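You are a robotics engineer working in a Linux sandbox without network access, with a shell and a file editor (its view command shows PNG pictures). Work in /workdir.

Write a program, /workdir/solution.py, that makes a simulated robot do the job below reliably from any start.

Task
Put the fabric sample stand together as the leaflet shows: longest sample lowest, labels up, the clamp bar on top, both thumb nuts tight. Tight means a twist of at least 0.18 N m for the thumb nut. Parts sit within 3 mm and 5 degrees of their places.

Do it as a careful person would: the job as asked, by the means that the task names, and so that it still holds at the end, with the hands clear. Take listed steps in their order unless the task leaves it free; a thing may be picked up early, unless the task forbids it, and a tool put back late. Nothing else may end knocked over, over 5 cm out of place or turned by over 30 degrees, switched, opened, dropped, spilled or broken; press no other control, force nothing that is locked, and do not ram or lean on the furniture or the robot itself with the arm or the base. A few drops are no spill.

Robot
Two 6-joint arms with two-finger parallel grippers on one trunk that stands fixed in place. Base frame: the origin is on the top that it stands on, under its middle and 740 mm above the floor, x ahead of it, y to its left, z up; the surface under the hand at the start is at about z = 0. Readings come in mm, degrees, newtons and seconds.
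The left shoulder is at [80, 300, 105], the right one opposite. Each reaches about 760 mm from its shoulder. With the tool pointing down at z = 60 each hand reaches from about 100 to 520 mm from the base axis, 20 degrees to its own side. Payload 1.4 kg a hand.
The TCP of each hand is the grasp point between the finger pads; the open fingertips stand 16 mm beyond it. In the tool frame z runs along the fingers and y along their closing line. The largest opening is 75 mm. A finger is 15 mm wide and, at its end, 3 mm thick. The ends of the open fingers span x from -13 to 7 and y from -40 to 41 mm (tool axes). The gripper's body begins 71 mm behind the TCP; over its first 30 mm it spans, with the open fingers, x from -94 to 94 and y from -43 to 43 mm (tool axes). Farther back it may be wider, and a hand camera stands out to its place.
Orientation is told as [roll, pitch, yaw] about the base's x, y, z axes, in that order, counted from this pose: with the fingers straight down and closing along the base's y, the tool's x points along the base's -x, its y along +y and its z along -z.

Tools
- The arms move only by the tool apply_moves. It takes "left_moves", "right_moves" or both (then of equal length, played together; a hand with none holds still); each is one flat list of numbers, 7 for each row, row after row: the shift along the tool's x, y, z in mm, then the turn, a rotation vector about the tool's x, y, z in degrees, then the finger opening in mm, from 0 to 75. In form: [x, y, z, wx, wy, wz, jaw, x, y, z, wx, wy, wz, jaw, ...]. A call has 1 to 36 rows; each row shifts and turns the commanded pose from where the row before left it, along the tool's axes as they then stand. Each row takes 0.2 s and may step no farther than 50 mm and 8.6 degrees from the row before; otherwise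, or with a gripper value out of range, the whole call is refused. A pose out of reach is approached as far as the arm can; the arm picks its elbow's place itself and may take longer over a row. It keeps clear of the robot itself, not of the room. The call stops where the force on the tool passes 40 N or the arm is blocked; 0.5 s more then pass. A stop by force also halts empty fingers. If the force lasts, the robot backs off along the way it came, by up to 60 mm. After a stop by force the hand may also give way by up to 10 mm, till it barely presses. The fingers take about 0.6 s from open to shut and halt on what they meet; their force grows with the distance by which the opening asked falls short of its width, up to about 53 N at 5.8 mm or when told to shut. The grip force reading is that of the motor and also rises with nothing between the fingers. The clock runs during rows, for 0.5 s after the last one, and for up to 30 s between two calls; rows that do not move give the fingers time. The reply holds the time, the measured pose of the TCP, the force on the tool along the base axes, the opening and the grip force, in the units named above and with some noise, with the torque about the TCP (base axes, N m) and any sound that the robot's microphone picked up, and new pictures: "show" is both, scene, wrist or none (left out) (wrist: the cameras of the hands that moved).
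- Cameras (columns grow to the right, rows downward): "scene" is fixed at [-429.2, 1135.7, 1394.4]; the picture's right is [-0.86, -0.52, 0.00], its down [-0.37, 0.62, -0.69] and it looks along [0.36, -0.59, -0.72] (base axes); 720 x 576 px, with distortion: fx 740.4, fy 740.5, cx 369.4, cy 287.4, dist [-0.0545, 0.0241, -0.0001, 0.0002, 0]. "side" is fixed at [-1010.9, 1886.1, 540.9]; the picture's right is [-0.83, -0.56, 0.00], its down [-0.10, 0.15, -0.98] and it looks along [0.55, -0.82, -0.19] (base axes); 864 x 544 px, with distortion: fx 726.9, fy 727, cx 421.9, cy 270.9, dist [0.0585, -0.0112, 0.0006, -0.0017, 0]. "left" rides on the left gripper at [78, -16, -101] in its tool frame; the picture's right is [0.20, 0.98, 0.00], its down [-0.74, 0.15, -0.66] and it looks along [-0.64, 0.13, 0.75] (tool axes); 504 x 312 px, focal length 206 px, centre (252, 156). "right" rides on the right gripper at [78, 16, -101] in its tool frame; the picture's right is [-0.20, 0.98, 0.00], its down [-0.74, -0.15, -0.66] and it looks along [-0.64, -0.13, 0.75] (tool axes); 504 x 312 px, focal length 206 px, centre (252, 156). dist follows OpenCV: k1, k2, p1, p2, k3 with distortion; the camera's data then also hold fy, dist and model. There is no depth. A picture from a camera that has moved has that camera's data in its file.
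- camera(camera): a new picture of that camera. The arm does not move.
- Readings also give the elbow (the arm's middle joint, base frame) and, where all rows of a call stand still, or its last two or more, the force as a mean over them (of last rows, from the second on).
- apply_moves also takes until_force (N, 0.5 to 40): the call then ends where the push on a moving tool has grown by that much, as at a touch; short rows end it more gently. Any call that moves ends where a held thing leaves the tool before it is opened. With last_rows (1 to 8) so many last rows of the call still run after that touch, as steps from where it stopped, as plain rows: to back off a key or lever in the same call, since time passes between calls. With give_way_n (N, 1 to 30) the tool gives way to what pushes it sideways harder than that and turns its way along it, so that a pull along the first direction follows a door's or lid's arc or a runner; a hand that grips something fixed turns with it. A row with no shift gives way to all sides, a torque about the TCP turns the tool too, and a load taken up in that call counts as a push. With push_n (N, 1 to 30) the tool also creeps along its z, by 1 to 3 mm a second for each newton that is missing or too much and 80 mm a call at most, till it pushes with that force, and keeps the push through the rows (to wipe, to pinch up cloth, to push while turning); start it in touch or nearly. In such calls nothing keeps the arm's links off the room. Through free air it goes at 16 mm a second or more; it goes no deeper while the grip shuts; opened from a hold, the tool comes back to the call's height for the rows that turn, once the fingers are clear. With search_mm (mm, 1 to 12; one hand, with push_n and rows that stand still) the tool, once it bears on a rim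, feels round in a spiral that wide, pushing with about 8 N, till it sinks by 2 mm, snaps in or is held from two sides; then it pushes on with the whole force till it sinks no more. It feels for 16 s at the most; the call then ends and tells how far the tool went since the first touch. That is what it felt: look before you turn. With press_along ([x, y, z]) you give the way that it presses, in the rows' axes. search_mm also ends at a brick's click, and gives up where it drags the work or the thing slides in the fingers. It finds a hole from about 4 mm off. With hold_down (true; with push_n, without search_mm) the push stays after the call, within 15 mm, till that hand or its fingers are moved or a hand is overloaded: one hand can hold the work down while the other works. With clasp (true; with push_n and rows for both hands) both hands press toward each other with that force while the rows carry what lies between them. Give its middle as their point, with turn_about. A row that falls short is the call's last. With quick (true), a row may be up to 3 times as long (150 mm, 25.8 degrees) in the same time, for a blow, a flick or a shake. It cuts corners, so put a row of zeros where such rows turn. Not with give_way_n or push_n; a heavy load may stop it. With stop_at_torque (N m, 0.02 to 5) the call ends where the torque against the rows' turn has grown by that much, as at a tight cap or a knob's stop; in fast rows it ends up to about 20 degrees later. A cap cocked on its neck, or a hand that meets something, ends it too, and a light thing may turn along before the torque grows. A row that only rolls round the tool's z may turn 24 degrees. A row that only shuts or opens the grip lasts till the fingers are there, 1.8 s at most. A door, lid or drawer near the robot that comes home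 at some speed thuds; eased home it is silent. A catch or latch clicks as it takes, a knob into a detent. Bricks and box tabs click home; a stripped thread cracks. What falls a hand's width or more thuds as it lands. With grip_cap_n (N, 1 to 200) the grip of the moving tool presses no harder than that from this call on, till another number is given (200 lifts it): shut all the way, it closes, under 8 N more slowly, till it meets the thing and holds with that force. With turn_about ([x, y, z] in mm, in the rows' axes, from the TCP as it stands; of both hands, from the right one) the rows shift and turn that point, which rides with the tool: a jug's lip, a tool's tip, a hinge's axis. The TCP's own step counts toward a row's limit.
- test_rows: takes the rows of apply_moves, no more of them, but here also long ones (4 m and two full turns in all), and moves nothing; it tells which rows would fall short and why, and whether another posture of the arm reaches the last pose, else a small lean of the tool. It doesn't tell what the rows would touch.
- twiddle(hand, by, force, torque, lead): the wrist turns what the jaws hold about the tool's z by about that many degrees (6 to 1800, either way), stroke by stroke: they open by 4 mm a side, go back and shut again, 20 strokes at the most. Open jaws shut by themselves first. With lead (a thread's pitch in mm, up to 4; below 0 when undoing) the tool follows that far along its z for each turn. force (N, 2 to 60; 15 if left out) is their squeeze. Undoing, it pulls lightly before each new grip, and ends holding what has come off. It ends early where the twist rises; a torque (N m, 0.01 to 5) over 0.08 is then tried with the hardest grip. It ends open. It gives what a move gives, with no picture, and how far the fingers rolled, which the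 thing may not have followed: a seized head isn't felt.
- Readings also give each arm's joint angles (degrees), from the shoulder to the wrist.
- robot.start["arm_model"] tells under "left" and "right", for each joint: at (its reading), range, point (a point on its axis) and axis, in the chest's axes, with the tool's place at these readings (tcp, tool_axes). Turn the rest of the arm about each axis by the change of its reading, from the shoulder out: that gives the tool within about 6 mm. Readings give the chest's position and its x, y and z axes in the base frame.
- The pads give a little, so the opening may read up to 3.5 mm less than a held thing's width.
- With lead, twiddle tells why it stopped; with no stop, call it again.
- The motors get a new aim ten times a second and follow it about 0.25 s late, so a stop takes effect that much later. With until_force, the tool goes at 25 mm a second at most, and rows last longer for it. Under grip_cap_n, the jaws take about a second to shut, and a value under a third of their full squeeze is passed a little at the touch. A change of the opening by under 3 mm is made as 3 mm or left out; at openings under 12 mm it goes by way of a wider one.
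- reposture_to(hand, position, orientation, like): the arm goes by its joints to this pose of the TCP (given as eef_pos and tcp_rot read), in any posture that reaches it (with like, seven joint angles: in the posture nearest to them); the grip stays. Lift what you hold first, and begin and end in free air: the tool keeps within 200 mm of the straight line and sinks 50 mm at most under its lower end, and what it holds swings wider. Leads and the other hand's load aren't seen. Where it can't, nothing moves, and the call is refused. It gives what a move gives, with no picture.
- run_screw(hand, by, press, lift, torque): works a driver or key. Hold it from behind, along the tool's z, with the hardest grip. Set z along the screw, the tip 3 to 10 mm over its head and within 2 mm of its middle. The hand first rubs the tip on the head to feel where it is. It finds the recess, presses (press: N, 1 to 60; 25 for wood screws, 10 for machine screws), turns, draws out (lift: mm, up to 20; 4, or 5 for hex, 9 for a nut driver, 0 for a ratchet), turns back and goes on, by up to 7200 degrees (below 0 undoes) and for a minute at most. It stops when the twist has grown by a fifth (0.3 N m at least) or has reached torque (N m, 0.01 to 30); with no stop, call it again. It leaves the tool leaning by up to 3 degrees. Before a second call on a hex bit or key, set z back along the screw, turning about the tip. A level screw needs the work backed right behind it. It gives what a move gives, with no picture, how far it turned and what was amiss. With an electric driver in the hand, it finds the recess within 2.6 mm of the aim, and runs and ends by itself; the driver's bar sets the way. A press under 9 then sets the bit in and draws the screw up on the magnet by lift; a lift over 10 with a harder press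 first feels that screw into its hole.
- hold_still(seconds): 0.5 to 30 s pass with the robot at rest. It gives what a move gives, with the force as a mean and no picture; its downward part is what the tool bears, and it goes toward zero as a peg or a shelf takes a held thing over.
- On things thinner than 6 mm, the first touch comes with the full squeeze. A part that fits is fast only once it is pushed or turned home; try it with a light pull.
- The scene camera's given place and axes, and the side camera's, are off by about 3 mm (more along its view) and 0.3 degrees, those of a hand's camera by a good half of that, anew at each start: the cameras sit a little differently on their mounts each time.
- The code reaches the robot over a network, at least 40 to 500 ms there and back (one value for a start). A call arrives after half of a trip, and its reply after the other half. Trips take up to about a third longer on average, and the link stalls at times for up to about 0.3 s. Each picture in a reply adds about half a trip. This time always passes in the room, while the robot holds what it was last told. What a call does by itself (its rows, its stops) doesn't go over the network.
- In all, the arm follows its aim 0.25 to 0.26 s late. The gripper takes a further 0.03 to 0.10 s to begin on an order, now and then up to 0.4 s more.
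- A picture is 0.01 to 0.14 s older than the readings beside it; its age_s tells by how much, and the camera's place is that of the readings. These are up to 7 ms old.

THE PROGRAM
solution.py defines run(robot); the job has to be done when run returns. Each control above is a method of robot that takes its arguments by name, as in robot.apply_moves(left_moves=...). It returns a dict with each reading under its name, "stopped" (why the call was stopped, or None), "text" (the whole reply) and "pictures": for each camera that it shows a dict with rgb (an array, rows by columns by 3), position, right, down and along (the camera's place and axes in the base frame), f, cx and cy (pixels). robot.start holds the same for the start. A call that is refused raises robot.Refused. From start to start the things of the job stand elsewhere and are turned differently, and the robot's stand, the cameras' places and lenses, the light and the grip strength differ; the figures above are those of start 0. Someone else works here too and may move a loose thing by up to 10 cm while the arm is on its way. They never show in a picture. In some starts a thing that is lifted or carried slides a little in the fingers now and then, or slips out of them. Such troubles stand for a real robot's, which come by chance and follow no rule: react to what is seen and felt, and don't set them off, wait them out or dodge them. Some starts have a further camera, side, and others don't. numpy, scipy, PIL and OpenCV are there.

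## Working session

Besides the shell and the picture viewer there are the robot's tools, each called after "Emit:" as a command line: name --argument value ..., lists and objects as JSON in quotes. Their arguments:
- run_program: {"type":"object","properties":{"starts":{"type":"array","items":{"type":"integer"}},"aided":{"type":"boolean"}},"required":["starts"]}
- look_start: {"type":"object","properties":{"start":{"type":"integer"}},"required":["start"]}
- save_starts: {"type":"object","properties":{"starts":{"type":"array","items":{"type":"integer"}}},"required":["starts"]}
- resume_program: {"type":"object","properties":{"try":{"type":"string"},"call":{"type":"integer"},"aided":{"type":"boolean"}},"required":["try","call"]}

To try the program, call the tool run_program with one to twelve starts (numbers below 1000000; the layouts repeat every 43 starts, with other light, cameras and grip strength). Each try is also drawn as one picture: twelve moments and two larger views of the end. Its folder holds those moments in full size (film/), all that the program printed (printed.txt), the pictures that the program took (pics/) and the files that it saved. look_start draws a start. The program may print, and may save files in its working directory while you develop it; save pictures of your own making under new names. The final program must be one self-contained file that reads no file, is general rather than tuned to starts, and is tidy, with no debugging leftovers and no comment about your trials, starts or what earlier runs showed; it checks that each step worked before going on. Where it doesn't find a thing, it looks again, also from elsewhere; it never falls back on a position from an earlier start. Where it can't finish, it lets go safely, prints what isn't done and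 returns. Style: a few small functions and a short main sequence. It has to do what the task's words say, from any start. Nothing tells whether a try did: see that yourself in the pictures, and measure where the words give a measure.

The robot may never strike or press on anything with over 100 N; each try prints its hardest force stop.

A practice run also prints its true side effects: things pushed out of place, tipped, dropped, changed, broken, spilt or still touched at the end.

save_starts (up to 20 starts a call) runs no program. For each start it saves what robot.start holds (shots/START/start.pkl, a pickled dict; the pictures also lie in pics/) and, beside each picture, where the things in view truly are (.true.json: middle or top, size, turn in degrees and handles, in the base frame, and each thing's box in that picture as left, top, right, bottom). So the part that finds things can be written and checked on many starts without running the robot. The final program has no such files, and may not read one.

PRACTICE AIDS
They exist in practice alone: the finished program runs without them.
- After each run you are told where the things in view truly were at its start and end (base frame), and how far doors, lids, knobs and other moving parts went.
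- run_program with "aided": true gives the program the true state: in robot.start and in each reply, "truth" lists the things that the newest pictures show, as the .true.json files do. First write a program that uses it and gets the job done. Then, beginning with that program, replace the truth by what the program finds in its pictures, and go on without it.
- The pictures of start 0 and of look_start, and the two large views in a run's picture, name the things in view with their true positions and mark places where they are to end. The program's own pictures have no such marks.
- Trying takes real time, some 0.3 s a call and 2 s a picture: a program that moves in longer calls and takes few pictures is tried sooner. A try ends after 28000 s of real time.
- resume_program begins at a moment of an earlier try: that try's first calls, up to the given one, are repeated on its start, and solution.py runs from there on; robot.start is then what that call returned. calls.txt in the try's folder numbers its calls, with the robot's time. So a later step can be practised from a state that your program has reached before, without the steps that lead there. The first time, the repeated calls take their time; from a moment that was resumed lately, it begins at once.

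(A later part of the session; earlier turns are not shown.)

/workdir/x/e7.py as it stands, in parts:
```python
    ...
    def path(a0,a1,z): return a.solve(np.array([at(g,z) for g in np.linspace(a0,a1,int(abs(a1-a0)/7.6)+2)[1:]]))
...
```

Emit:
run_program --starts '[774,777,779,781,783,785,790,794,798,804,806,816]' --aided false

```text
start 774: the program ran to its end; ended at 1159 s after 626 calls; force stops 0; side effects: none; picture: runs/049_start774/film.png
truly, at the start (base frame, mm): fabric sample middle [326.0, -241.0, 4.0], turned -90.0 degrees; fabric sample middle [351.0, 142.0, 4.0], turned -87.0 degrees; fabric sample middle [382.0, 447.0, 4.0], turned 46.0 degrees; fabric sample middle [361.0, -112.0, 4.0], turned -113.0 degrees; fabric sample middle [425.0, 258.0, 4.0], turned -91.0 degrees; fabric sample middle [448.0, -393.0, 4.0], turned -140.0 degrees; fabric sample middle [239.0, -382.0, 4.0], turned 53.0 degrees; clamp bar middle [121.0, -56.0, 5.0], turned 132.0 degrees; thumb nut middle [84.0, 121.0, 9.0], turned -24.0 degrees; thumb nut middle [500.0, -70.0, 9.0], turned -24.0 degrees; sample stand foot middle [365.0, 20.0, 49.0], turned -90.0 degrees; sample stand leaflet middle [662.0, 22.0, 133.0], turned -90.0 degrees
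truly, at the end (base frame, mm): fabric sample middle [361.0, 21.0, 24.0], turned -91.0 degrees; fabric sample middle [371.0, 21.0, 32.0], turned -90.0 degrees; fabric sample middle [382.0, 20.0, 40.0], turned -90.0 degrees; fabric sample middle [393.0, 20.0, 48.0], turned -90.0 degrees; fabric sample middle [403.0, 20.0, 56.0], turned -89.0 degrees; fabric sample middle [414.0, 20.0, 64.0], turned -90.0 degrees; fabric sample middle [424.0, 20.0, 72.0], turned -89.0 degrees; clamp bar middle [435.0, 19.0, 80.0], turned -90.0 degrees; thumb nut middle [406.0, 20.0, 94.0], turned -164.0 degrees; thumb nut middle [464.0, 20.0, 94.0], turned -97.0 degrees; model armchair middle [255.0, 820.0, 26.0], turned -90.0 degrees
The stand is put together and both thumb nuts are tight.

start 777: the program ran to its end; ended at 1182 s after 642 calls; force stops 0; side effects: none; picture: runs/049_start777/film.png
truly, at the start (base frame, mm): fabric sample middle [422.0, -200.0, 4.0], turned -98.0 degrees; fabric sample middle [189.0, 145.0, 4.0], turned -93.0 degrees; fabric sample middle [245.0, 302.0, 4.0], turned -140.0 degrees; fabric sample middle [342.0, -105.0, 4.0], turned -88.0 degrees; fabric sample middle [417.0, 147.0, 4.0], turned -100.0 degrees; fabric sample middle [427.0, -401.0, 4.0], turned 22.0 degrees; fabric sample middle [263.0, -410.0, 4.0], turned -86.0 degrees; clamp bar middle [172.0, -148.0, 5.0], turned -172.0 degrees; thumb nut middle [152.0, 38.0, 9.0], turned -137.0 degrees; thumb nut middle [504.0, -120.0, 9.0], turned 152.0 degrees; sample stand foot middle [365.0, 20.0, 49.0], turned -90.0 degrees; sample stand leaflet middle [674.0, 47.0, 133.0], turned -87.0 degrees
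truly, at the end (base frame, mm): fabric sample middle [361.0, 22.0, 24.0], turned -90.0 degrees; fabric sample middle [372.0, 22.0, 32.0], turned -89.0 degrees; fabric sample middle [383.0, 22.0, 40.0], turned -90.0 degrees; fabric sample middle [393.0, 21.0, 48.0], turned -90.0 degrees; fabric sample middle [404.0, 21.0, 56.0], turned -88.0 degrees; fabric sample middle [414.0, 22.0, 64.0], turned -90.0 degrees; fabric sample middle [424.0, 22.0, 71.0], turned -90.0 degrees; clamp bar middle [437.0, 21.0, 80.0], turned -90.0 degrees; thumb nut middle [465.0, 22.0, 94.0], turned -160.0 degrees; thumb nut middle [407.0, 22.0, 94.0], turned 87.0 degrees; model armchair middle [255.0, 820.0, 26.0], turned -90.0 degrees; model tree middle [340.0, 820.0, 32.0], turned -90.0 degrees
The stand is put together and both thumb nuts are tight.

start 779: the program ran to its end; ended at 1485 s after 674 calls; force stops 0; side effects: none; picture: runs/049_start779/film.png
truly, at the start (base frame, mm): fabric sample middle [349.0, -119.0, 4.0], turned -86.0 degrees; fabric sample middle [296.0, 249.0, 4.0], turned -85.0 degrees; fabric sample middle [412.0, 477.0, 4.0], turned -93.0 degrees; fabric sample middle [452.0, 21.0, 4.0], turned -92.0 degrees; fabric sample middle [375.0, 381.0, 4.0], turned -99.0 degrees; fabric sample middle [551.0, -217.0, 4.0], turned 4.0 degrees; fabric sample middle [239.0, -242.0, 4.0], turned -53.0 degrees; clamp bar middle [116.0, 53.0, 5.0], turned 39.0 degrees; thumb nut middle [216.0, 498.0, 9.0], turned -162.0 degrees; thumb nut middle [527.0, 295.0, 9.0], turned -142.0 degrees; sample stand foot middle [365.0, 120.0, 49.0], turned -90.0 degrees; sample stand leaflet middle [687.0, 193.0, 133.0], turned -89.0 degrees
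truly, at the end (base frame, mm): fabric sample middle [362.0, 120.0, 24.0], turned -89.0 degrees; fabric sample middle [373.0, 120.0, 32.0], turned -89.0 degrees; fabric sample middle [385.0, 120.0, 40.0], turned -89.0 degrees; fabric sample middle [394.0, 121.0, 48.0], turned -89.0 degrees; fabric sample middle [405.0, 121.0, 56.0], turned -89.0 degrees; fabric sample middle [415.0, 120.0, 64.0], turned -89.0 degrees; fabric sample middle [425.0, 121.0, 72.0], turned -89.0 degrees; clamp bar middle [436.0, 121.0, 81.0], turned 92.0 degrees; thumb nut middle [408.0, 121.0, 94.0], turned 61.0 degrees; thumb nut middle [466.0, 121.0, 94.0], turned 148.0 degrees; sample stand foot middle [366.0, 121.0, 49.0], turned -90.0 degrees
The stand is put together and both thumb nuts are tight.

start 781: the program ran to its end; ended at 1658 s after 797 calls; force stops 0; side effects: none; picture: runs/049_start781/film.png
truly, at the start (base frame, mm): fabric sample middle [190.0, -147.0, 4.0], turned -89.0 degrees; fabric sample middle [273.0, 266.0, 4.0], turned 90.0 degrees; fabric sample middle [257.0, 465.0, 4.0], turned -47.0 degrees; fabric sample middle [418.0, -52.0, 4.0], turned -87.0 degrees; fabric sample middle [513.0, 455.0, 4.0], turned -70.0 degrees; fabric sample middle [485.0, -213.0, 4.0], turned 118.0 degrees; fabric sample middle [256.0, -310.0, 4.0], turned 140.0 degrees; clamp bar middle [214.0, -16.0, 5.0], turned 57.0 degrees; thumb nut middle [163.0, 118.0, 9.0], turned -151.0 degrees; thumb nut middle [372.0, 31.0, 9.0], turned 133.0 degrees; sample stand foot middle [365.0, 120.0, 49.0], turned -90.0 degrees; sample stand leaflet middle [670.0, 106.0, 133.0], turned -95.0 degrees
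truly, at the end (base frame, mm): fabric sample middle [363.0, 121.0, 24.0], turned -89.0 degrees; fabric sample middle [374.0, 122.0, 32.0], turned -90.0 degrees; fabric sample middle [385.0, 122.0, 40.0], turned -89.0 degrees; fabric sample middle [396.0, 123.0, 48.0], turned -89.0 degrees; fabric sample middle [405.0, 123.0, 56.0], turned -89.0 degrees; fabric sample middle [416.0, 123.0, 64.0], turned -89.0 degrees; fabric sample middle [426.0, 123.0, 72.0], turned -89.0 degrees; clamp bar middle [439.0, 122.0, 81.0], turned 91.0 degrees; thumb nut middle [409.0, 122.0, 94.0], turned -150.0 degrees; thumb nut middle [467.0, 123.0, 94.0], turned 116.0 degrees; sample stand foot middle [367.0, 122.0, 49.0], turned -89.0 degrees
The stand is put together and both thumb nuts are tight.

start 783: the program ran to its end; ended at 2684 s after 1210 calls; force stops 0; side effects: none; picture: runs/049_start783/film.png
truly, at the start (base frame, mm): fabric sample middle [270.0, -248.0, 4.0], turned -98.0 degrees; fabric sample middle [291.0, 151.0, 4.0], turned 80.0 degrees; fabric sample middle [267.0, 453.0, 4.0], turned -9.0 degrees; fabric sample middle [381.0, -132.0, 4.0], turned -71.0 degrees; fabric sample middle [335.0, 244.0, 4.0], turned 86.0 degrees; fabric sample middle [500.0, -402.0, 4.0], turned -35.0 degrees; fabric sample middle [214.0, -405.0, 4.0], turned 159.0 degrees; clamp bar middle [137.0, -117.0, 5.0], turned -32.0 degrees; thumb nut middle [169.0, -5.0, 9.0], turned 58.0 degrees; thumb nut middle [590.0, 229.0, 9.0], turned -121.0 degrees; sample stand foot middle [365.0, 20.0, 49.0], turned -90.0 degrees; sample stand leaflet middle [669.0, -51.0, 133.0], turned -95.0 degrees
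truly, at the end (base frame, mm): fabric sample middle [363.0, 21.0, 24.0], turned -89.0 degrees; fabric sample middle [374.0, 22.0, 32.0], turned -89.0 degrees; fabric sample middle [385.0, 23.0, 40.0], turned -89.0 degrees; fabric sample middle [395.0, 22.0, 48.0], turned -89.0 degrees; fabric sample middle [405.0, 23.0, 56.0], turned -89.0 degrees; fabric sample middle [416.0, 23.0, 64.0], turned -89.0 degrees; fabric sample middle [426.0, 23.0, 72.0], turned -89.0 degrees; clamp bar middle [438.0, 23.0, 81.0], turned 91.0 degrees; thumb nut middle [467.0, 24.0, 94.0], turned 75.0 degrees; thumb nut middle [409.0, 23.0, 94.0], turned -169.0 degrees; model armchair middle [255.0, 820.0, 26.0], turned -90.0 degrees
the right arm was stopped: stopped in row 7 (right hand): the held thing left the tool; the commanded pose is now the measured one
the right arm was stopped: stopped in row 1 (right hand): the held thing left the tool; the commanded pose is now the measured one
the right arm was stopped: stopped in row 6 (right hand): the held thing left the tool; the commanded pose is now the measured one
the left arm was stopped: stopped in row 4 (left hand): the held thing left the tool; the commanded pose is now the measured one
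the fingers didn't get down beside the second thumb nut
the fingers didn't get down beside the second thumb nut
the fingers didn't close on the second thumb nut as they should
the second thumb nut didn't go onto the posts
The stand is put together and both thumb nuts are tight.

start 785: the program ran to its end; ended at 1387 s after 660 calls; force stops 0; side effects: none; picture: runs/049_start785/film.png
truly, at the start (base frame, mm): fabric sample middle [303.0, -118.0, 4.0], turned -90.0 degrees; fabric sample middle [294.0, 278.0, 4.0], turned -85.0 degrees; fabric sample middle [220.0, 520.0, 4.0], turned -48.0 degrees; fabric sample middle [408.0, -2.0, 4.0], turned -68.0 degrees; fabric sample middle [355.0, 366.0, 4.0], turned -89.0 degrees; fabric sample middle [542.0, -204.0, 4.0], turned -87.0 degrees; fabric sample middle [267.0, -269.0, 4.0], turned -6.0 degrees; clamp bar middle [205.0, -4.0, 5.0], turned 74.0 degrees; thumb nut middle [67.0, 137.0, 9.0], turned -107.0 degrees; thumb nut middle [494.0, 138.0, 9.0], turned 18.0 degrees; sample stand foot middle [315.0, 120.0, 49.0], turned -90.0 degrees; sample stand leaflet middle [631.0, 129.0, 133.0], turned -89.0 degrees
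truly, at the end (base frame, mm): fabric sample middle [313.0, 120.0, 24.0], turned -89.0 degrees; fabric sample middle [323.0, 120.0, 32.0], turned -90.0 degrees; fabric sample middle [333.0, 121.0, 40.0], turned -89.0 degrees; fabric sample middle [343.0, 121.0, 48.0], turned -90.0 degrees; fabric sample middle [354.0, 121.0, 56.0], turned -89.0 degrees; fabric sample middle [365.0, 121.0, 64.0], turned -90.0 degrees; fabric sample middle [375.0, 121.0, 72.0], turned -89.0 degrees; clamp bar middle [386.0, 121.0, 81.0], turned 91.0 degrees; thumb nut middle [357.0, 121.0, 94.0], turned 141.0 degrees; thumb nut middle [415.0, 121.0, 94.0], turned -30.0 degrees; sample stand foot middle [315.0, 121.0, 49.0], turned -90.0 degrees
the fingers didn't get down beside the red sample
the red sample has been moved
The stand is put together and both thumb nuts are tight.

start 790: the program ran to its end; ended at 1161 s after 650 calls; force stops 0; side effects: none; picture: runs/049_start790/film.png
truly, at the start (base frame, mm): fabric sample middle [350.0, -400.0, 4.0], turned -98.0 degrees; fabric sample middle [391.0, -15.0, 4.0], turned -43.0 degrees; fabric sample middle [228.0, 156.0, 4.0], turned -89.0 degrees; fabric sample middle [414.0, -301.0, 4.0], turned -91.0 degrees; fabric sample middle [416.0, 236.0, 4.0], turned -5.0 degrees; fabric sample middle [377.0, -588.0, 4.0], turned 98.0 degrees; fabric sample middle [126.0, -477.0, 4.0], turned 60.0 degrees; clamp bar middle [243.0, -297.0, 5.0], turned 116.0 degrees; thumb nut middle [251.0, 21.0, 9.0], turned -175.0 degrees; thumb nut middle [551.0, 73.0, 9.0], turned 148.0 degrees; sample stand foot middle [365.0, -180.0, 49.0], turned -90.0 degrees; sample stand leaflet middle [656.0, -250.0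, 133.0], turned -99.0 degrees; model trunk middle [475.0, 620.0, 16.0], turned -90.0 degrees; model armchair middle [255.0, 620.0, 26.0], turned -90.0 degrees; model side table middle [340.0, 705.0, 23.0], turned -90.0 degrees
truly, at the end (base frame, mm): fabric sample middle [361.0, -179.0, 24.0], turned -89.0 degrees; fabric sample middle [371.0, -179.0, 32.0], turned -89.0 degrees; fabric sample middle [382.0, -179.0, 40.0], turned -89.0 degrees; fabric sample middle [392.0, -179.0, 48.0], turned -89.0 degrees; fabric sample middle [403.0, -179.0, 56.0], turned -89.0 degrees; fabric sample middle [413.0, -179.0, 64.0], turned -90.0 degrees; fabric sample middle [424.0, -178.0, 72.0], turned -89.0 degrees; clamp bar middle [436.0, -178.0, 81.0], turned 91.0 degrees; thumb nut middle [464.0, -178.0, 94.0], turned 99.0 degrees; thumb nut middle [406.0, -178.0, 94.0], turned 77.0 degrees; model armchair middle [255.0, 620.0, 26.0], turned -90.0 degrees; model tree middle [340.0, 620.0, 32.0], turned -90.0 degrees; model trunk middle [475.0, 620.0, 16.0], turned -90.0 degrees; sample stand foot middle [364.0, -179.0, 49.0], turned -90.0 degrees; model lamp stand middle [410.0, 775.0, 49.0], turned -90.0 degrees; model sideboard middle [475.0, 750.0, 35.0], turned -90.0 degrees
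The stand is put together and both thumb nuts are tight.

start 794: the program ran to its end; ended at 1473 s after 769 calls; force stops 0; side effects: none; picture: runs/049_start794/film.png
truly, at the start (base frame, mm): fabric sample middle [410.0, -121.0, 4.0], turned -94.0 degrees; fabric sample middle [310.0, 231.0, 4.0], turned -101.0 degrees; fabric sample middle [138.0, 470.0, 4.0], turned -86.0 degrees; fabric sample middle [456.0, 3.0, 4.0], turned -82.0 degrees; fabric sample middle [510.0, 362.0, 4.0], turned -22.0 degrees; fabric sample middle [445.0, -200.0, 4.0], turned -90.0 degrees; fabric sample middle [519.0, -297.0, 4.0], turned -84.0 degrees; clamp bar middle [177.0, -141.0, 5.0], turned 126.0 degrees; thumb nut middle [298.0, 351.0, 9.0], turned -42.0 degrees; thumb nut middle [411.0, 380.0, 9.0], turned -60.0 degrees; sample stand foot middle [365.0, 120.0, 49.0], turned -90.0 degrees; sample stand leaflet middle [686.0, 107.0, 133.0], turned -90.0 degrees
truly, at the end (base frame, mm): fabric sample middle [364.0, 124.0, 24.0], turned -89.0 degrees; fabric sample middle [374.0, 124.0, 32.0], turned -89.0 degrees; fabric sample middle [384.0, 124.0, 40.0], turned -89.0 degrees; fabric sample middle [394.0, 124.0, 48.0], turned -89.0 degrees; fabric sample middle [406.0, 124.0, 56.0], turned -88.0 degrees; fabric sample middle [416.0, 123.0, 64.0], turned -89.0 degrees; fabric sample middle [426.0, 124.0, 72.0], turned -88.0 degrees; clamp bar middle [438.0, 124.0, 81.0], turned -89.0 degrees; thumb nut middle [408.0, 124.0, 94.0], turned -148.0 degrees; thumb nut middle [466.0, 125.0, 94.0], turned -176.0 degrees; sample stand foot middle [366.0, 123.0, 49.0], turned -89.0 degrees
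the left arm was stopped: stopped in row 5 (left hand): the held thing left the tool; the commanded pose is now the measured one
the left arm was stopped: stopped in row 6 (left hand): the held thing left the tool; the commanded pose is now the measured one
The stand is put together and both thumb nuts are tight.

start 798: the program ran to its end; ended at 1223 s after 649 calls; force stops 0; side effects: none; picture: runs/049_start798/film.png
truly, at the start (base frame, mm): fabric sample middle [276.0, -319.0, 4.0], turned -86.0 degrees; fabric sample middle [367.0, 52.0, 4.0], turned 74.0 degrees; fabric sample middle [370.0, 334.0, 4.0], turned 82.0 degrees; fabric sample middle [421.0, -191.0, 4.0], turned -95.0 degrees; fabric sample middle [444.0, 158.0, 4.0], turned -94.0 degrees; fabric sample middle [389.0, -437.0, 4.0], turned -61.0 degrees; fabric sample middle [169.0, -464.0, 4.0], turned -26.0 degrees; clamp bar middle [159.0, -180.0, 5.0], turned 91.0 degrees; thumb nut middle [250.0, 158.0, 9.0], turned 159.0 degrees; thumb nut middle [531.0, 8.0, 9.0], turned 37.0 degrees; sample stand foot middle [365.0, -80.0, 49.0], turned -90.0 degrees; sample stand leaflet middle [679.0, -80.0, 133.0], turned -90.0 degrees; model trunk middle [475.0, 720.0, 16.0], turned -90.0 degrees
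truly, at the end (base frame, mm): fabric sample middle [360.0, -79.0, 24.0], turned -90.0 degrees; fabric sample middle [371.0, -79.0, 32.0], turned -89.0 degrees; fabric sample middle [381.0, -79.0, 40.0], turned -89.0 degrees; fabric sample middle [392.0, -79.0, 48.0], turned -89.0 degrees; fabric sample middle [404.0, -79.0, 56.0], turned -89.0 degrees; fabric sample middle [413.0, -79.0, 64.0], turned -89.0 degrees; fabric sample middle [423.0, -79.0, 72.0], turned -89.0 degrees; clamp bar middle [436.0, -79.0, 81.0], turned 92.0 degrees; thumb nut middle [406.0, -79.0, 94.0], turned 58.0 degrees; thumb nut middle [464.0, -79.0, 94.0], turned -13.0 degrees; sample stand foot middle [364.0, -79.0, 49.0], turned -90.0 degrees
The stand is put together and both thumb nuts are tight.

start 804: the program ran to its end; ended at 1436 s after 760 calls; force stops 0; side effects: none; picture: runs/049_start804/film.png
truly, at the start (base frame, mm): fabric sample middle [394.0, -452.0, 4.0], turned 2.0 degrees; fabric sample middle [306.0, 54.0, 4.0], turned -97.0 degrees; fabric sample middle [443.0, 335.0, 4.0], turned 80.0 degrees; fabric sample middle [413.0, -222.0, 4.0], turned -67.0 degrees; fabric sample middle [400.0, 203.0, 4.0], turned -92.0 degrees; fabric sample middle [495.0, -465.0, 4.0], turned -157.0 degrees; fabric sample middle [202.0, -468.0, 4.0], turned 51.0 degrees; clamp bar middle [206.0, -258.0, 5.0], turned 107.0 degrees; thumb nut middle [247.0, 137.0, 9.0], turned -106.0 degrees; thumb nut middle [579.0, 200.0, 9.0], turned -79.0 degrees; sample stand foot middle [365.0, -80.0, 49.0], turned -90.0 degrees; sample stand leaflet middle [677.0, -161.0, 133.0], turned -90.0 degrees
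truly, at the end (base frame, mm): fabric sample middle [360.0, -79.0, 24.0], turned -90.0 degrees; fabric sample middle [371.0, -80.0, 32.0], turned -89.0 degrees; fabric sample middle [382.0, -80.0, 40.0], turned -89.0 degrees; fabric sample middle [392.0, -80.0, 48.0], turned -90.0 degrees; fabric sample middle [403.0, -80.0, 56.0], turned -90.0 degrees; fabric sample middle [413.0, -79.0, 64.0], turned -89.0 degrees; fabric sample middle [423.0, -79.0, 72.0], turned -89.0 degrees; clamp bar middle [435.0, -79.0, 81.0], turned 91.0 degrees; thumb nut middle [464.0, -79.0, 94.0], turned 176.0 degrees; thumb nut middle [406.0, -79.0, 94.0], turned -172.0 degrees; sample stand foot middle [364.0, -79.0, 49.0], turned -90.0 degrees
The stand is put together and both thumb nuts are tight.

start 806: the program ran to its end; ended at 1402 s after 716 calls; force stops 2, the hardest at 40 N; side effects: none; picture: runs/049_start806/film.png
truly, at the start (base frame, mm): fabric sample middle [419.0, -291.0, 4.0], turned -95.0 degrees; fabric sample middle [437.0, 96.0, 4.0], turned 98.0 degrees; fabric sample middle [458.0, 302.0, 4.0], turned 105.0 degrees; fabric sample middle [401.0, -177.0, 4.0], turned -93.0 degrees; fabric sample middle [387.0, 196.0, 4.0], turned -80.0 degrees; fabric sample middle [550.0, -438.0, 4.0], turned 32.0 degrees; fabric sample middle [377.0, -437.0, 4.0], turned -46.0 degrees; clamp bar middle [169.0, -127.0, 5.0], turned 81.0 degrees; thumb nut middle [218.0, 119.0, 9.0], turned -54.0 degrees; thumb nut middle [532.0, -120.0, 9.0], turned 88.0 degrees; sample stand foot middle [365.0, -30.0, 49.0], turned -90.0 degrees; sample stand leaflet middle [681.0, -38.0, 133.0], turned -92.0 degrees
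truly, at the end (base frame, mm): fabric sample middle [360.0, -29.0, 24.0], turned -90.0 degrees; fabric sample middle [372.0, -30.0, 32.0], turned -90.0 degrees; fabric sample middle [382.0, -30.0, 40.0], turned -90.0 degrees; fabric sample middle [392.0, -29.0, 48.0], turned -90.0 degrees; fabric sample middle [403.0, -30.0, 56.0], turned -89.0 degrees; fabric sample middle [413.0, -30.0, 64.0], turned -89.0 degrees; fabric sample middle [424.0, -30.0, 72.0], turned -88.0 degrees; clamp bar middle [435.0, -29.0, 80.0], turned 91.0 degrees; thumb nut middle [406.0, -30.0, 94.0], turned -166.0 degrees; thumb nut middle [464.0, -29.0, 94.0], turned 31.0 degrees
the right arm was stopped: stopped in row 5 (right hand): the held thing left the tool; the commanded pose is now the measured one
the right arm was stopped: stopped in row 1 (right hand): the force on the tool passed its limit at 40 N (the readings are from after the stop); the commanded pose is now the measured one
the right arm was stopped: stopped in row 1 (right hand): the force on the tool passed its limit at 40 N (the readings are from after the stop); the commanded pose is now the measured one
The stand is put together and both thumb nuts are tight.

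start 816: the program ran to its end; ended at 1490 s after 667 calls; force stops 0; side effects: none; picture: runs/049_start816/film.png
truly, at the start (base frame, mm): fabric sample middle [343.0, -119.0, 4.0], turned -74.0 degrees; fabric sample middle [342.0, 134.0, 4.0], turned -86.0 degrees; fabric sample middle [269.0, 452.0, 4.0], turned 160.0 degrees; fabric sample middle [534.0, -295.0, 4.0], turned -94.0 degrees; fabric sample middle [512.0, 386.0, 4.0], turned -169.0 degrees; fabric sample middle [205.0, -434.0, 4.0], turned 148.0 degrees; fabric sample middle [259.0, -281.0, 4.0], turned -116.0 degrees; clamp bar middle [114.0, -21.0, 5.0], turned 0.0 degrees; thumb nut middle [133.0, 194.0, 9.0], turned 175.0 degrees; thumb nut middle [273.0, 235.0, 9.0], turned -178.0 degrees; sample stand foot middle [315.0, 20.0, 49.0], turned -90.0 degrees; sample stand leaflet middle [602.0, -8.0, 133.0], turned -92.0 degrees
truly, at the end (base frame, mm): fabric sample middle [311.0, 21.0, 24.0], turned -89.0 degrees; fabric sample middle [323.0, 21.0, 32.0], turned -89.0 degrees; fabric sample middle [333.0, 21.0, 40.0], turned -89.0 degrees; fabric sample middle [343.0, 22.0, 48.0], turned -90.0 degrees; fabric sample middle [354.0, 21.0, 56.0], turned -89.0 degrees; fabric sample middle [364.0, 22.0, 64.0], turned -90.0 degrees; fabric sample middle [374.0, 22.0, 72.0], turned -90.0 degrees; clamp bar middle [386.0, 21.0, 81.0], turned 91.0 degrees; thumb nut middle [357.0, 21.0, 94.0], turned 6.0 degrees; thumb nut middle [415.0, 22.0, 94.0], turned 162.0 degrees; model armchair middle [205.0, 820.0, 26.0], turned -90.0 degrees; model tree middle [290.0, 820.0, 32.0], turned -90.0 degrees; model trunk middle [425.0, 820.0, 16.0], turned -90.0 degrees
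The stand is put together and both thumb nuts are tight.
```

View /workdir/runs/049_start783/film.png

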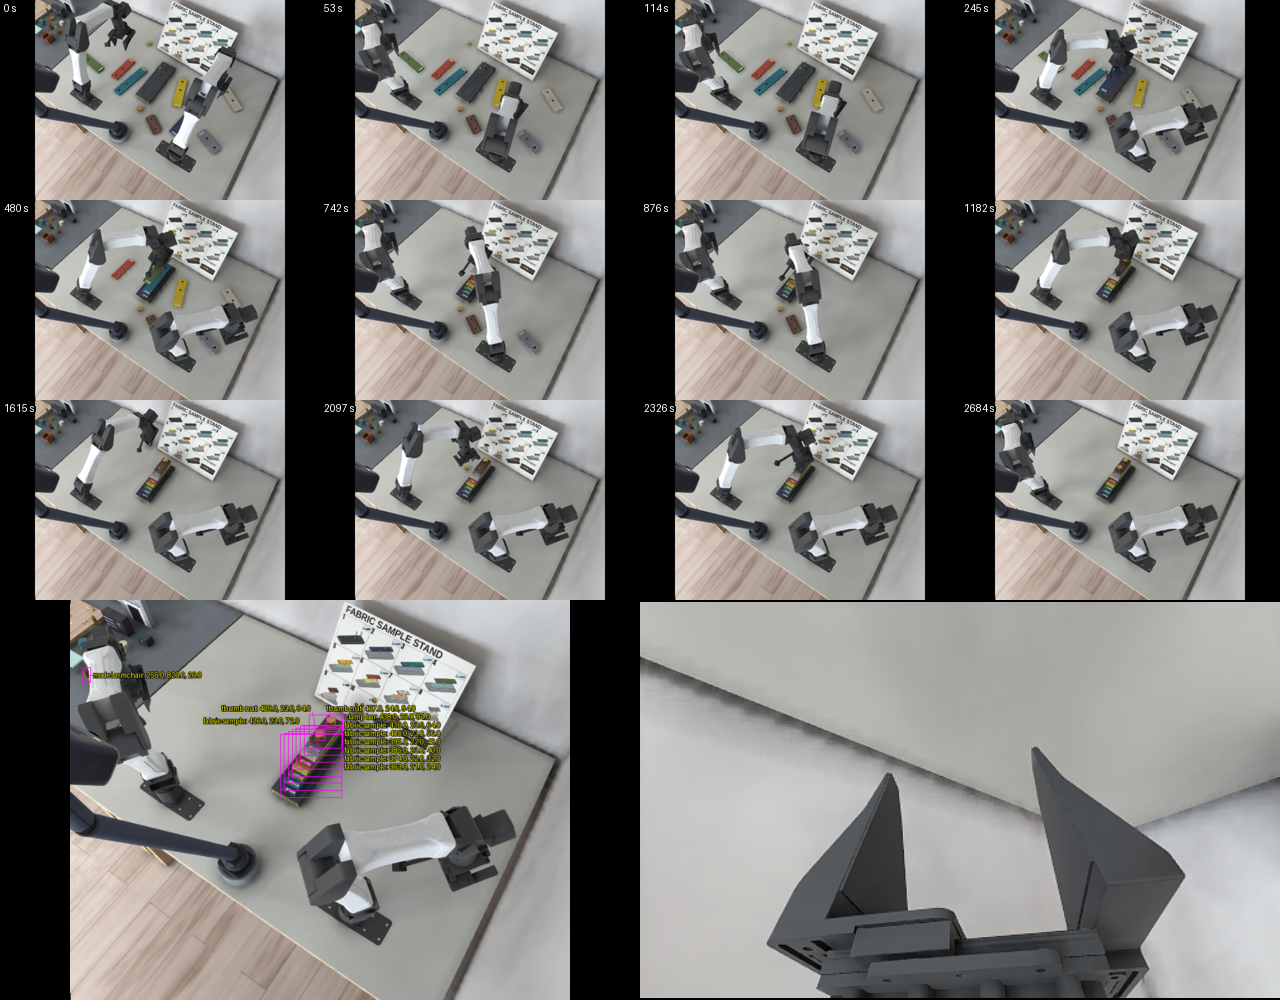

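View /workdir/runs/049_start806/film.png

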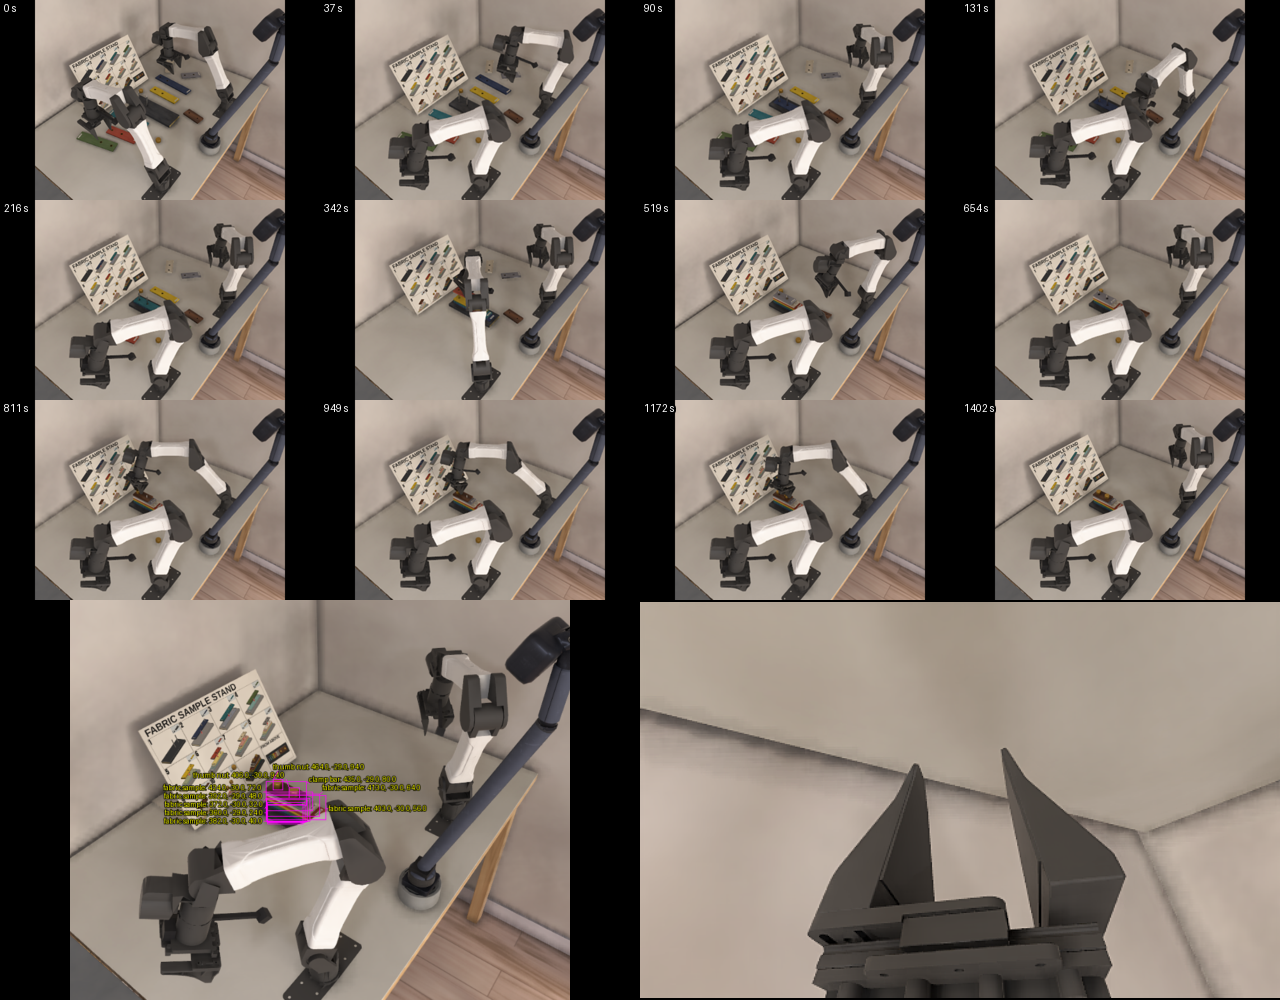

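```bash
cd /workdir; for s in 783 794 806; do echo == $s; grep -n -i -E "stop|left the tool|thud|crack|sound" runs/049_start$s/calls.txt | cut -c1-260 | head -30; done; head -5 runs/049_start806/calls.txt | cut -c1-300; ls runs/049_start806/pics | wc -l; ls runs/049_start806/pics | tail -8
```

```text
== 783
== 794
== 806
1 0.2 s camera
2 5.9 s reposture_to
3 7.8 s apply_moves
4 8.8 s reposture_to
5 10.7 s apply_moves
168
574_right.json
574_right.png
579_right.json
579_right.png
582_right.json
582_right.png
591_right.json
591_right.png
```

```bash
cd /workdir; ls runs/049_start783/pics/*.png | sed 's/.*\///' | tr '\n' ' ' | tail -c 1800; echo; awk '$2>1500 && $2<2400 {print}' runs/049_start783/calls.txt | awk '{printf "%s:%s:%s ", $1,$2,substr($4,1,3)}' | head -c 5000; echo; grep -n "didn't go onto\|was stopped" solution.py; ls runs/049_start783/film
```

```text
000_left.png 000_right.png 000_scene.png 000_side.png 001_scene.png 008_scene.png 012_left.png 013_scene.png 018_right.png 019_scene.png 020_scene.png 026_right.png 029_right.png 034_right.png 040_scene.png 043_right.png 049_left.png 051_left.png 056_right.png 059_right.png 064_right.png 067_right.png 090_scene.png 092_right.png 098_left.png 1000_left.png 101_left.png 1038_left.png 103_left.png 106_left.png 1101_left.png 110_left.png 114_left.png 128_left.png 130_left.png 134_left.png 138_left.png 147_right.png 149_right.png 154_right.png 157_right.png 177_left.png 180_left.png 184_left.png 187_left.png 227_left.png 265_right.png 267_right.png 272_right.png 275_right.png 294_left.png 296_left.png 300_left.png 304_left.png 312_right.png 314_right.png 319_right.png 322_right.png 336_right.png 338_right.png 342_right.png 345_right.png 360_right.png 362_right.png 366_right.png 373_scene.png 375_right.png 377_right.png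 379_right.png 382_right.png 384_right.png 389_right.png 392_right.png 407_left.png 409_left.png 413_left.png 419_scene.png 421_left.png 423_left.png 427_right.png 431_left.png 433_left.png 438_left.png 441_left.png 475_left.png 500_left.png 502_left.png 506_left.png 510_left.png 523_left.png 704_left.png 706_left.png 712_left.png 714_left.png 716_left.png 718_left.png 721_left.png 729_left.png 731_left.png 733_left.png 735_left.png 737_left.png 743_left.png 748_left.png 750_left.png 752_left.png 754_left.png 756_left.png 761_left.png 764_left.png 804_left.png 881_left.png 978_left.png 984_left.png 986_left.png 989_left.png 991_left.png 993_left.png 997_left.png 
646:1502.8:app 647:1503.3:cam 648:1505.6:app 649:1506.1:cam 650:1508.6:app 651:1510.6:app 652:1512.6:app 653:1513.7:rep 654:1517.2:app 655:1517.7:cam 656:1521.3:app 657:1521.7:cam 658:1527.6:app 659:1528.0:cam 660:1530.9:app 661:1531.4:cam 662:1533.8:app 663:1534.2:cam 664:1536.9:app 665:1539.0:app 666:1541.2:app 667:1543.0:app 668:1545.5:app 669:1546.7:rep 670:1551.2:app 671:1551.6:cam 672:1556.6:app 673:1557.2:cam 674:1563.0:app 675:1563.4:cam 676:1566.2:app 677:1566.7:cam 678:1569.5:app 679:1570.0:cam 680:1572.6:app 681:1574.7:app 682:1576.9:app 683:1578.9:app 684:1580.6:app 685:1581.0:cam 686:1583.1:app 687:1585.5:app 688:1586.6:rep 689:1590.5:app 690:1590.9:cam 691:1595.2:app 692:1595.6:cam 693:1600.7:app 694:1601.1:cam 695:1605.0:app 696:1605.5:cam 697:1607.8:app 698:1608.3:cam 699:1610.7:app 700:1613.1:app 701:1614.9:app 702:1615.3:cam 703:1617.7:app 704:1620.5:app 705:1621.0:cam 706:1624.0:app 707:1626.1:app 708:1628.3:app 709:1630.5:app 710:1632.6:app 711:1635.0:app 712:1637.2:app 713:1639.1:app 714:1641.5:app 715:1643.6:app 716:1645.6:app 717:1648.0:app 718:1649.9:app 719:1652.3:app 720:1654.5:app 721:1656.7:app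 722:1658.6:app 723:1661.0:app 724:1663.2:app 725:1665.5:app 726:1667.7:app 727:1669.7:app 728:1672.0:app 729:1674.0:app 730:1676.3:app 731:1678.5:app 732:1680.8:app 733:1682.7:app 734:1685.1:app 735:1687.3:app 736:1689.6:app 737:1691.8:app 738:1693.7:app 739:1696.1:app 740:1698.3:app 741:1700.2:app 742:1702.3:app 743:1704.5:app 744:1704.9:cam 745:1707.4:app 746:1709.6:app 747:1711.8:app 748:1713.9:app 749:1715.9:app 750:1718.2:app 751:1720.5:app 752:1722.4:app 753:1724.8:app 754:1727.0:app 755:1729.2:app 756:1731.2:app 757:1733.5:app 758:1735.7:app 759:1738.1:app 760:1740.0:app 761:1742.4:app 762:1744.5:app 763:1746.7:app 764:1748.9:app 765:1751.0:app 766:1753.5:app 767:1755.6:app 768:1757.8:app 769:1760.0:app 770:1762.0:app 771:1764.1:app 772:1766.1:app 773:1768.5:app 774:1770.4:app 775:1772.8:app 776:1775.0:app 777:1777.1:app 778:1779.5:app 779:1781.5:app 780:1783.8:app 781:1786.0:app 782:1788.2:app 783:1790.3:app 784:1792.3:app 785:1794.6:app 786:1796.6:app 787:1798.9:app 788:1801.1:app 789:1803.1:app 790:1805.4:app 791:1807.6:app 792:1809.8:app 793:1811.9:app 794:1813.9:app 795:1816.0:app 796:1818.2:app 797:1820.4:app 798:1822.3:app 799:1824.7:app 800:1826.9:app 801:1829.0:app 802:1831.2:app 803:1833.6:app 804:1835.8:app 805:1837.9:app 806:1839.9:app 807:1842.0:app 808:1844.0:app 809:1846.3:app 810:1848.5:app 811:1850.7:app 812:1852.6:app 813:1855.0:app 814:1857.1:app 815:1859.3:app 816:1861.5:app 817:1863.4:app 818:1865.4:app 819:1867.5:app 820:1868.0:cam 821:1870.6:app 822:1872.8:app 823:1874.9:app 824:1876.9:app 825:1879.2:app 826:1881.2:app 827:1883.5:app 828:1885.5:app 829:1887.9:app 830:1890.0:app 831:1892.4:app 832:1894.8:app 833:1896.8:app 834:1899.0:app 835:1901.1:app 836:1903.3:app 837:1905.7:app 838:1907.6:app 839:1910.0:app 840:1911.9:app 841:1914.1:app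 842:1916.0:app 843:1918.4:app 844:1920.3:app 845:1922.6:app 846:1924.8:app 847:1926.8:app 848:1929.1:app 849:1931.1:app 850:1933.2:app 851:1935.4:app 852:1937.6:app 853:1939.8:app 854:1941.7:app 855:1944.1:app 856:1946.3:app 857:1948.2:app 858:1950.6:app 859:1952.8:app 860:1954.9:app 861:1957.2:app 862:1959.2:app 863:1961.3:app 864:1963.5:app 865:1965.4:app 866:1967.6:app 867:1969.6:app 868:1971.9:app 869:1974.1:app 870:1976.3:app 871:1978.2:app 872:1980.6:app 873:1982.8:app 874:1985.0:app 875:1986.9:app 876:1989.3:app 877:1991.2:app 878:1993.4:app 879:1995.5:app 880:1997.6:app 881:1999.8:app 882:2001.9:app 883:2003.9:app 884:2006.3:app 885:2008.5:app 886:2010.5:app 887:2012.8:app 888:2015.0:app 889:2016.9:app 890:2019.1:app 891:2021.0:app 892:2023.4:app 893:2025.6:app 894:2027.5:app 895:2029.7:app 896:2032.0:app 897:2034.1:app 898:2036.3:app 899:2038.6:app 900:2040.8:app 901:2042.7:app 902:2045.1:app 903:2047.3:app 904:2049.5:app 905:2051.7:app 906:2053.9:app 907:2056.2:app 908:2058.2:app 909:2060.6:app 910:2062.5:app 911:2064.5:app 912:2066.2:app 913:2067.4:rep 914:2071.0:app 915:2071.4:cam 916:2073.7:app 917:2075.6:app 918:2077.6:app 919:2079.9:app 920:2082.8:app 921:2083.2:cam 922:2088.5:app 923:2089.0:cam 924:2096.6:app 925:2097.0:cam 926:2102.0:app 927:2102.5:cam 928:2105.0:app 929:2105.4:cam 930:2108.5:app 931:2110.7:app 932:2112.6:app 933:2113.1:cam 934:2115.7:app 935:2117.8:app 936:2118.3:cam 937:2120.8:app 938:2122.9:app 939:2125.1:app 940:2127.3:app 941:2129.2:app 942:2131.6:app 943:2133.6:app 944:2136.0:app 945:2138.2:app 946:2140.4:app 947:2142.8:app 948:2145.0:app 949:2147.0:app 950:2149.3:app 951:2151.3:app 952:2153.7:app 953:2155.7:app 954:2158.0:app 955:2160.2:app 956:2162.4:app 957:2164.5:app 958:2166.7:app 959:2169.2:app 960:2171.2:app 961:2173.5:app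 962:2175.7:app 963:2177.8:app 964:2180.2:app 965:2182.4:app 966:2184.3:app 967:2186.8:app 968:2189.0:app 969:2191.1:app 970:2193.3:app 971:2195.2:app 972:2197.2:app 973:2199.4:app 974:2199.8:cam 975:2202.4:app 976:2204.6:app 977:2206.6:app 978:2208.9:app 979:2
1254:                raise Trouble(f"the {self.side} arm was stopped: {self.reply['stopped'] or 'out of reach'}")
1827:        raise Trouble(f"the {part.name} didn't go onto the posts")
00_0s.png
01_53s.png
02_114s.png
03_245s.png
04_480s.png
05_742s.png
06_876s.png
07_1182s.png
08_1615s.png
09_2097s.png
10_2326s.png
11_2684s.png
```

```bash
cd /workdir; cat > t/endsheet.py <<'E'
import glob,cv2,numpy as np,os
tiles=[]
for d in sorted(glob.glob('runs/049_start*')):
    ps=sorted(glob.glob(d+'/pics/*_left.png')+glob.glob(d+'/pics/*_right.png'),key=lambda p:int(os.path.basename(p).split('_')[0]))
    im=cv2.imread(ps[-1]); cv2.putText(im,d[-3:]+' '+os.path.basename(ps[-1]),(5,20),0,0.6,(0,0,255),2); tiles.append(im)
cv2.imwrite('v/end049.png',np.vstack([np.hstack(tiles[i:i+3]) for i in range(0,12,3)]))
E
python3 t/endsheet.py
```

```text
(no output)
```

View /workdir/v/end049.png

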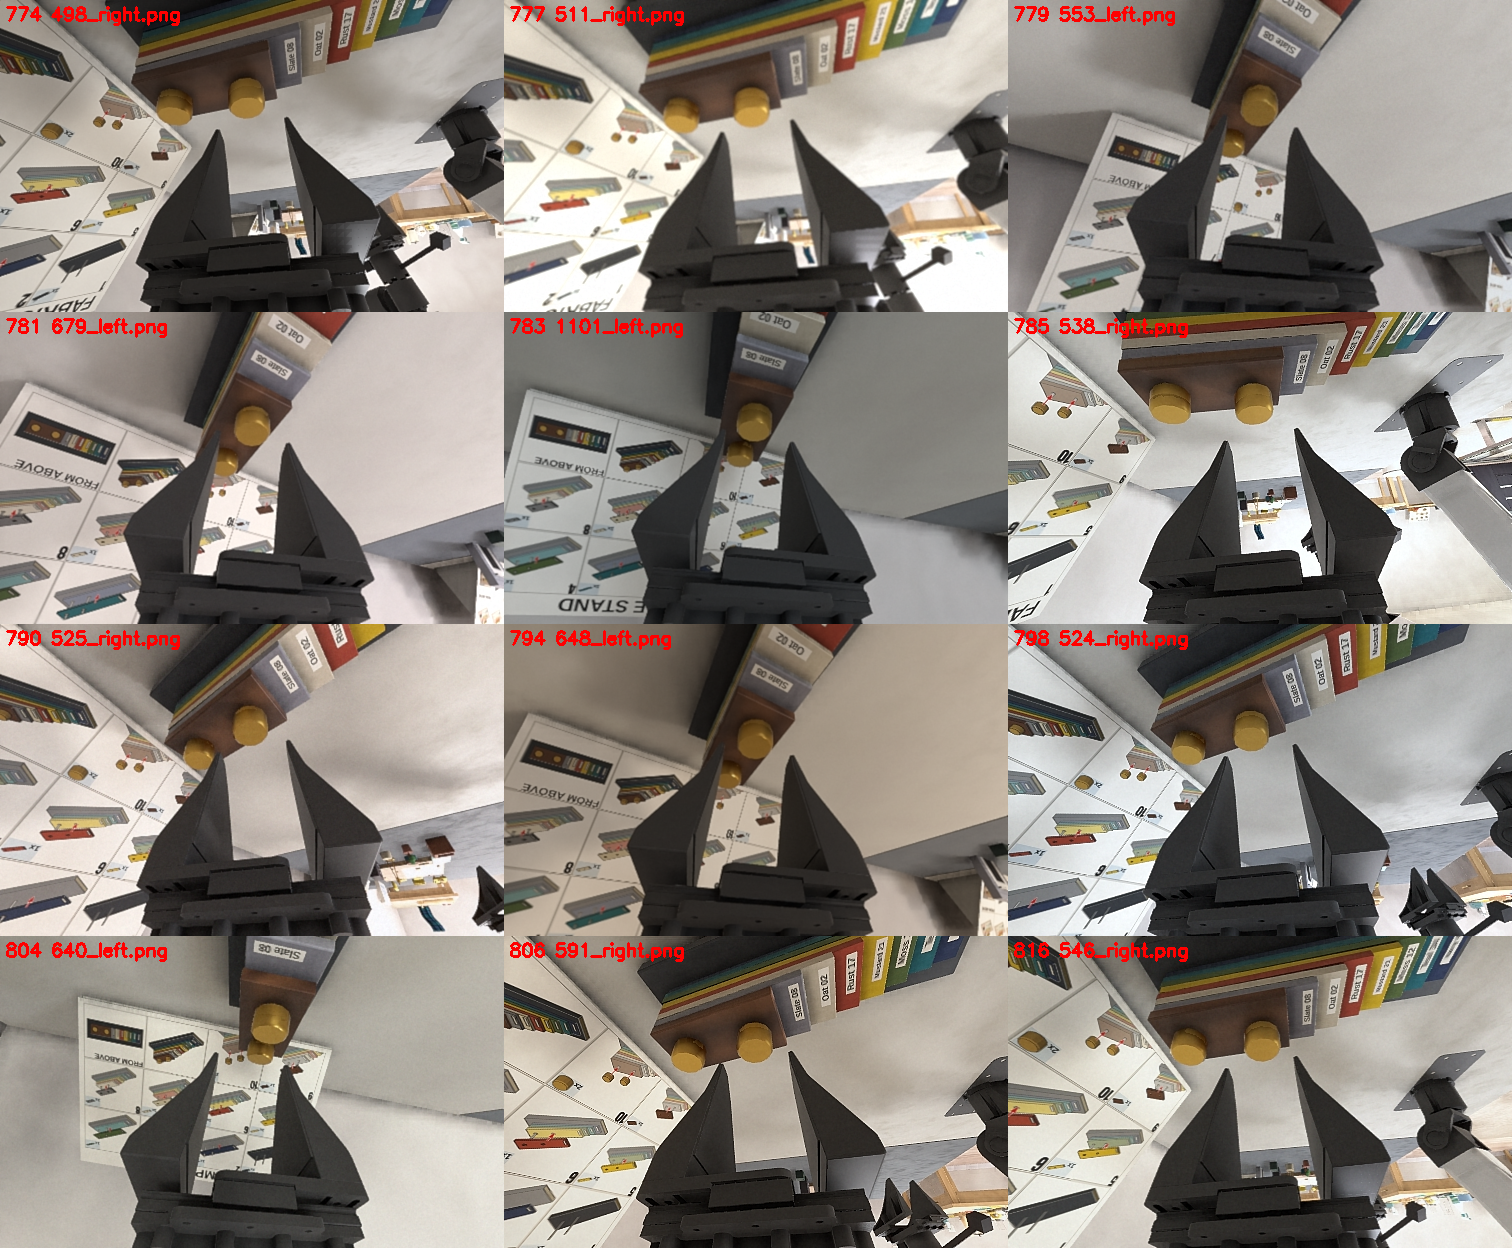

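```bash
cd /workdir; cat > t/sheet2.py <<'E'
import glob,cv2,numpy as np,os,sys
d,out=sys.argv[1:3]; want=[int(a) for a in sys.argv[3:]]
tiles=[]
for n in want:
    p=[q for q in glob.glob(f'{d}/pics/{n:03d}_*.png')][0]
    im=cv2.resize(cv2.imread(p),(504,312)); cv2.putText(im,os.path.basename(p),(5,20),0,0.6,(0,0,255),2); tiles.append(im)
while len(tiles)%3: tiles.append(np.zeros_like(tiles[0]))
cv2.imwrite(out,np.vstack([np.hstack(tiles[i:i+3]) for i in range(0,len(tiles),3)]))
E
python3 t/sheet2.py runs/049_start783 v/s783.png 706 721 737 756 761 764 804 881 978 986 1000 1038; sed -n 1740,1830p solution.py
```

```text
    arm.line(raised(release, -4), spacing=5)
    part.fallen, part.axis = True, UP
    let_go(arm, planar(*part.middle(arm.load)[:2], heading(arm.load[:3, 0])), "table", 10.0)
    arm.rise(40)


def line_up(arm, seat):
    """Measure the stand and the part in the hand from beside the posts; return the part's frame on their tops."""
    world = arm.world
    on_top, choice = raised(seat, POSTS[0, 2] - seat[2, 3]), np.arange(6) // 2 / 4
    for _ in range(4):
        foot = world.frame(world.foot)
        stations = np.array([foot @ pose((-back, aside, 16)) @ on_top @ inv(arm.hold)
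                             for back, aside in product((0, 25, 50), (-105, 105))])
        cost = rate(arm.side, stations, 0, obstacles(world, arm.side), rise=0)
        best = np.argmin(choice + cost + 1.5 * over_stand(world, arm.load, stations @ arm.hold))
        arm.travel(arm.solve(stations[best]))
        if not any(part is world.foot or part.where == "stand" for part in see(arm)):
            choice[best % 2::2] += 1
            choice[best] += 5
        elif norm(twist_between(foot, world.frame(world.foot))) < 10:
            return world.frame(world.foot) @ on_top
    world.foot.where = "lost"
    raise Trouble("the foot isn't where it was")


def offset(arm, top):
    """How far the holes of the part in the hand are from the tops of the posts."""
    anchor = np.zeros((1, 3)) if arm.part.kind == "nut" else arm.part.holes * [1, 1, 0]
    return (apply(arm.load, anchor) - apply(top, anchor)).mean(0)


def tap(arm, top, aim):
    """Let the part down on the posts at this offset; return where it met them and how low it got."""
    for _ in range(4):
        arm.hover(pose((*aim, 10)) @ top @ inv(arm.hold))
        over = offset(arm, top)
        if norm(over[:2] - aim) < 1.3 and abs(twist_between(top, arm.load)[5]) < 0.7:
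            break
    arm.dip(over[2] + 11)
    return np.r_[over[:2], offset(arm, top)[2]]


def thread(arm, top, doubt, taps):
    """Tap the part where its holes most likely lie over the posts till it sinks; return its frame at their tops."""
    steps = np.arange(-7, 7.1, 0.25)
    grid = np.stack(np.meshgrid(steps, steps), -1)
    chance = np.exp(-0.5 * (grid**2).sum(-1) / doubt**2)
    rim = tap(arm, top, 6 * arm.tool[:2, 1])[2]
    for _ in range(taps):
        best = np.unravel_index(cv2.GaussianBlur(chance, (0, 0), 2).argmax(), chance.shape)
        *spot, height = tap(arm, top, grid[best])
        if height < rim - 3.5:
            return pose((*offset(arm, top)[:2], rim)) @ top
        chance *= 1 - 0.85 * np.exp(-(norm(grid - spot, axis=-1) / 0.9)**4)
        rim += (height - rim) / 4
    return None


def lower(arm, top, depth):
    """Let the part down the posts, with a wiggle that takes it past the steps below their threads."""
    hole, phase = top @ pose(arm.part.holes[0] * [1, 1, 0]), np.linspace(0, 2 * np.pi, 33)[1:, None]
    grasp = inv(hole) @ top @ inv(arm.hold)
    wiggle, descent = np.sin(phase * [2, 3, 0, 0, 0, 4]) * [2.2, 2.2, 0, 0, 0, 3], (8 + 1.6 * phase) * np.eye(6)[2]
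    for vigour in np.linspace(1, 1.5, 6):
        arm.move(arm.solve(np.array([nudged(hole, twist) for twist in vigour * (wiggle - descent)]) @ grasp))
        arm.line(raised(hole, -23 * vigour) @ grasp, spacing=6)
        if offset(arm, top)[2] < -16:
            arm.line(raised(hole, -depth - 3) @ grasp, spacing=6)
            if offset(arm, top)[2] < 9 - depth:
                return
            break
        arm.line(raised(hole, -9) @ grasp)
    raise Trouble(f"the {arm.part.name} sticks on the posts")


def mount(arm, seat):
    """Thread the part in the hand onto the posts and let it down to its seat."""
    world, part, depth = arm.world, arm.part, POSTS[0, 2] - seat[2, 3]
    for doubt, taps in ((1.3, 10), (2.2, 20), (3.5, 30)):
        top = line_up(arm, seat)
        arm.line(raised(top, 20) @ inv(arm.hold))
        top = thread(arm, top, doubt, taps)
        if top is not None:
            break
        arm.rise(25)
    else:
        raise Trouble(f"the {part.name} didn't go onto the posts")
    if part.kind != "nut":
        lower(arm, top, depth)
    let_go(arm, world.frame(world.foot) @ seat, "stand", 1.0)
```

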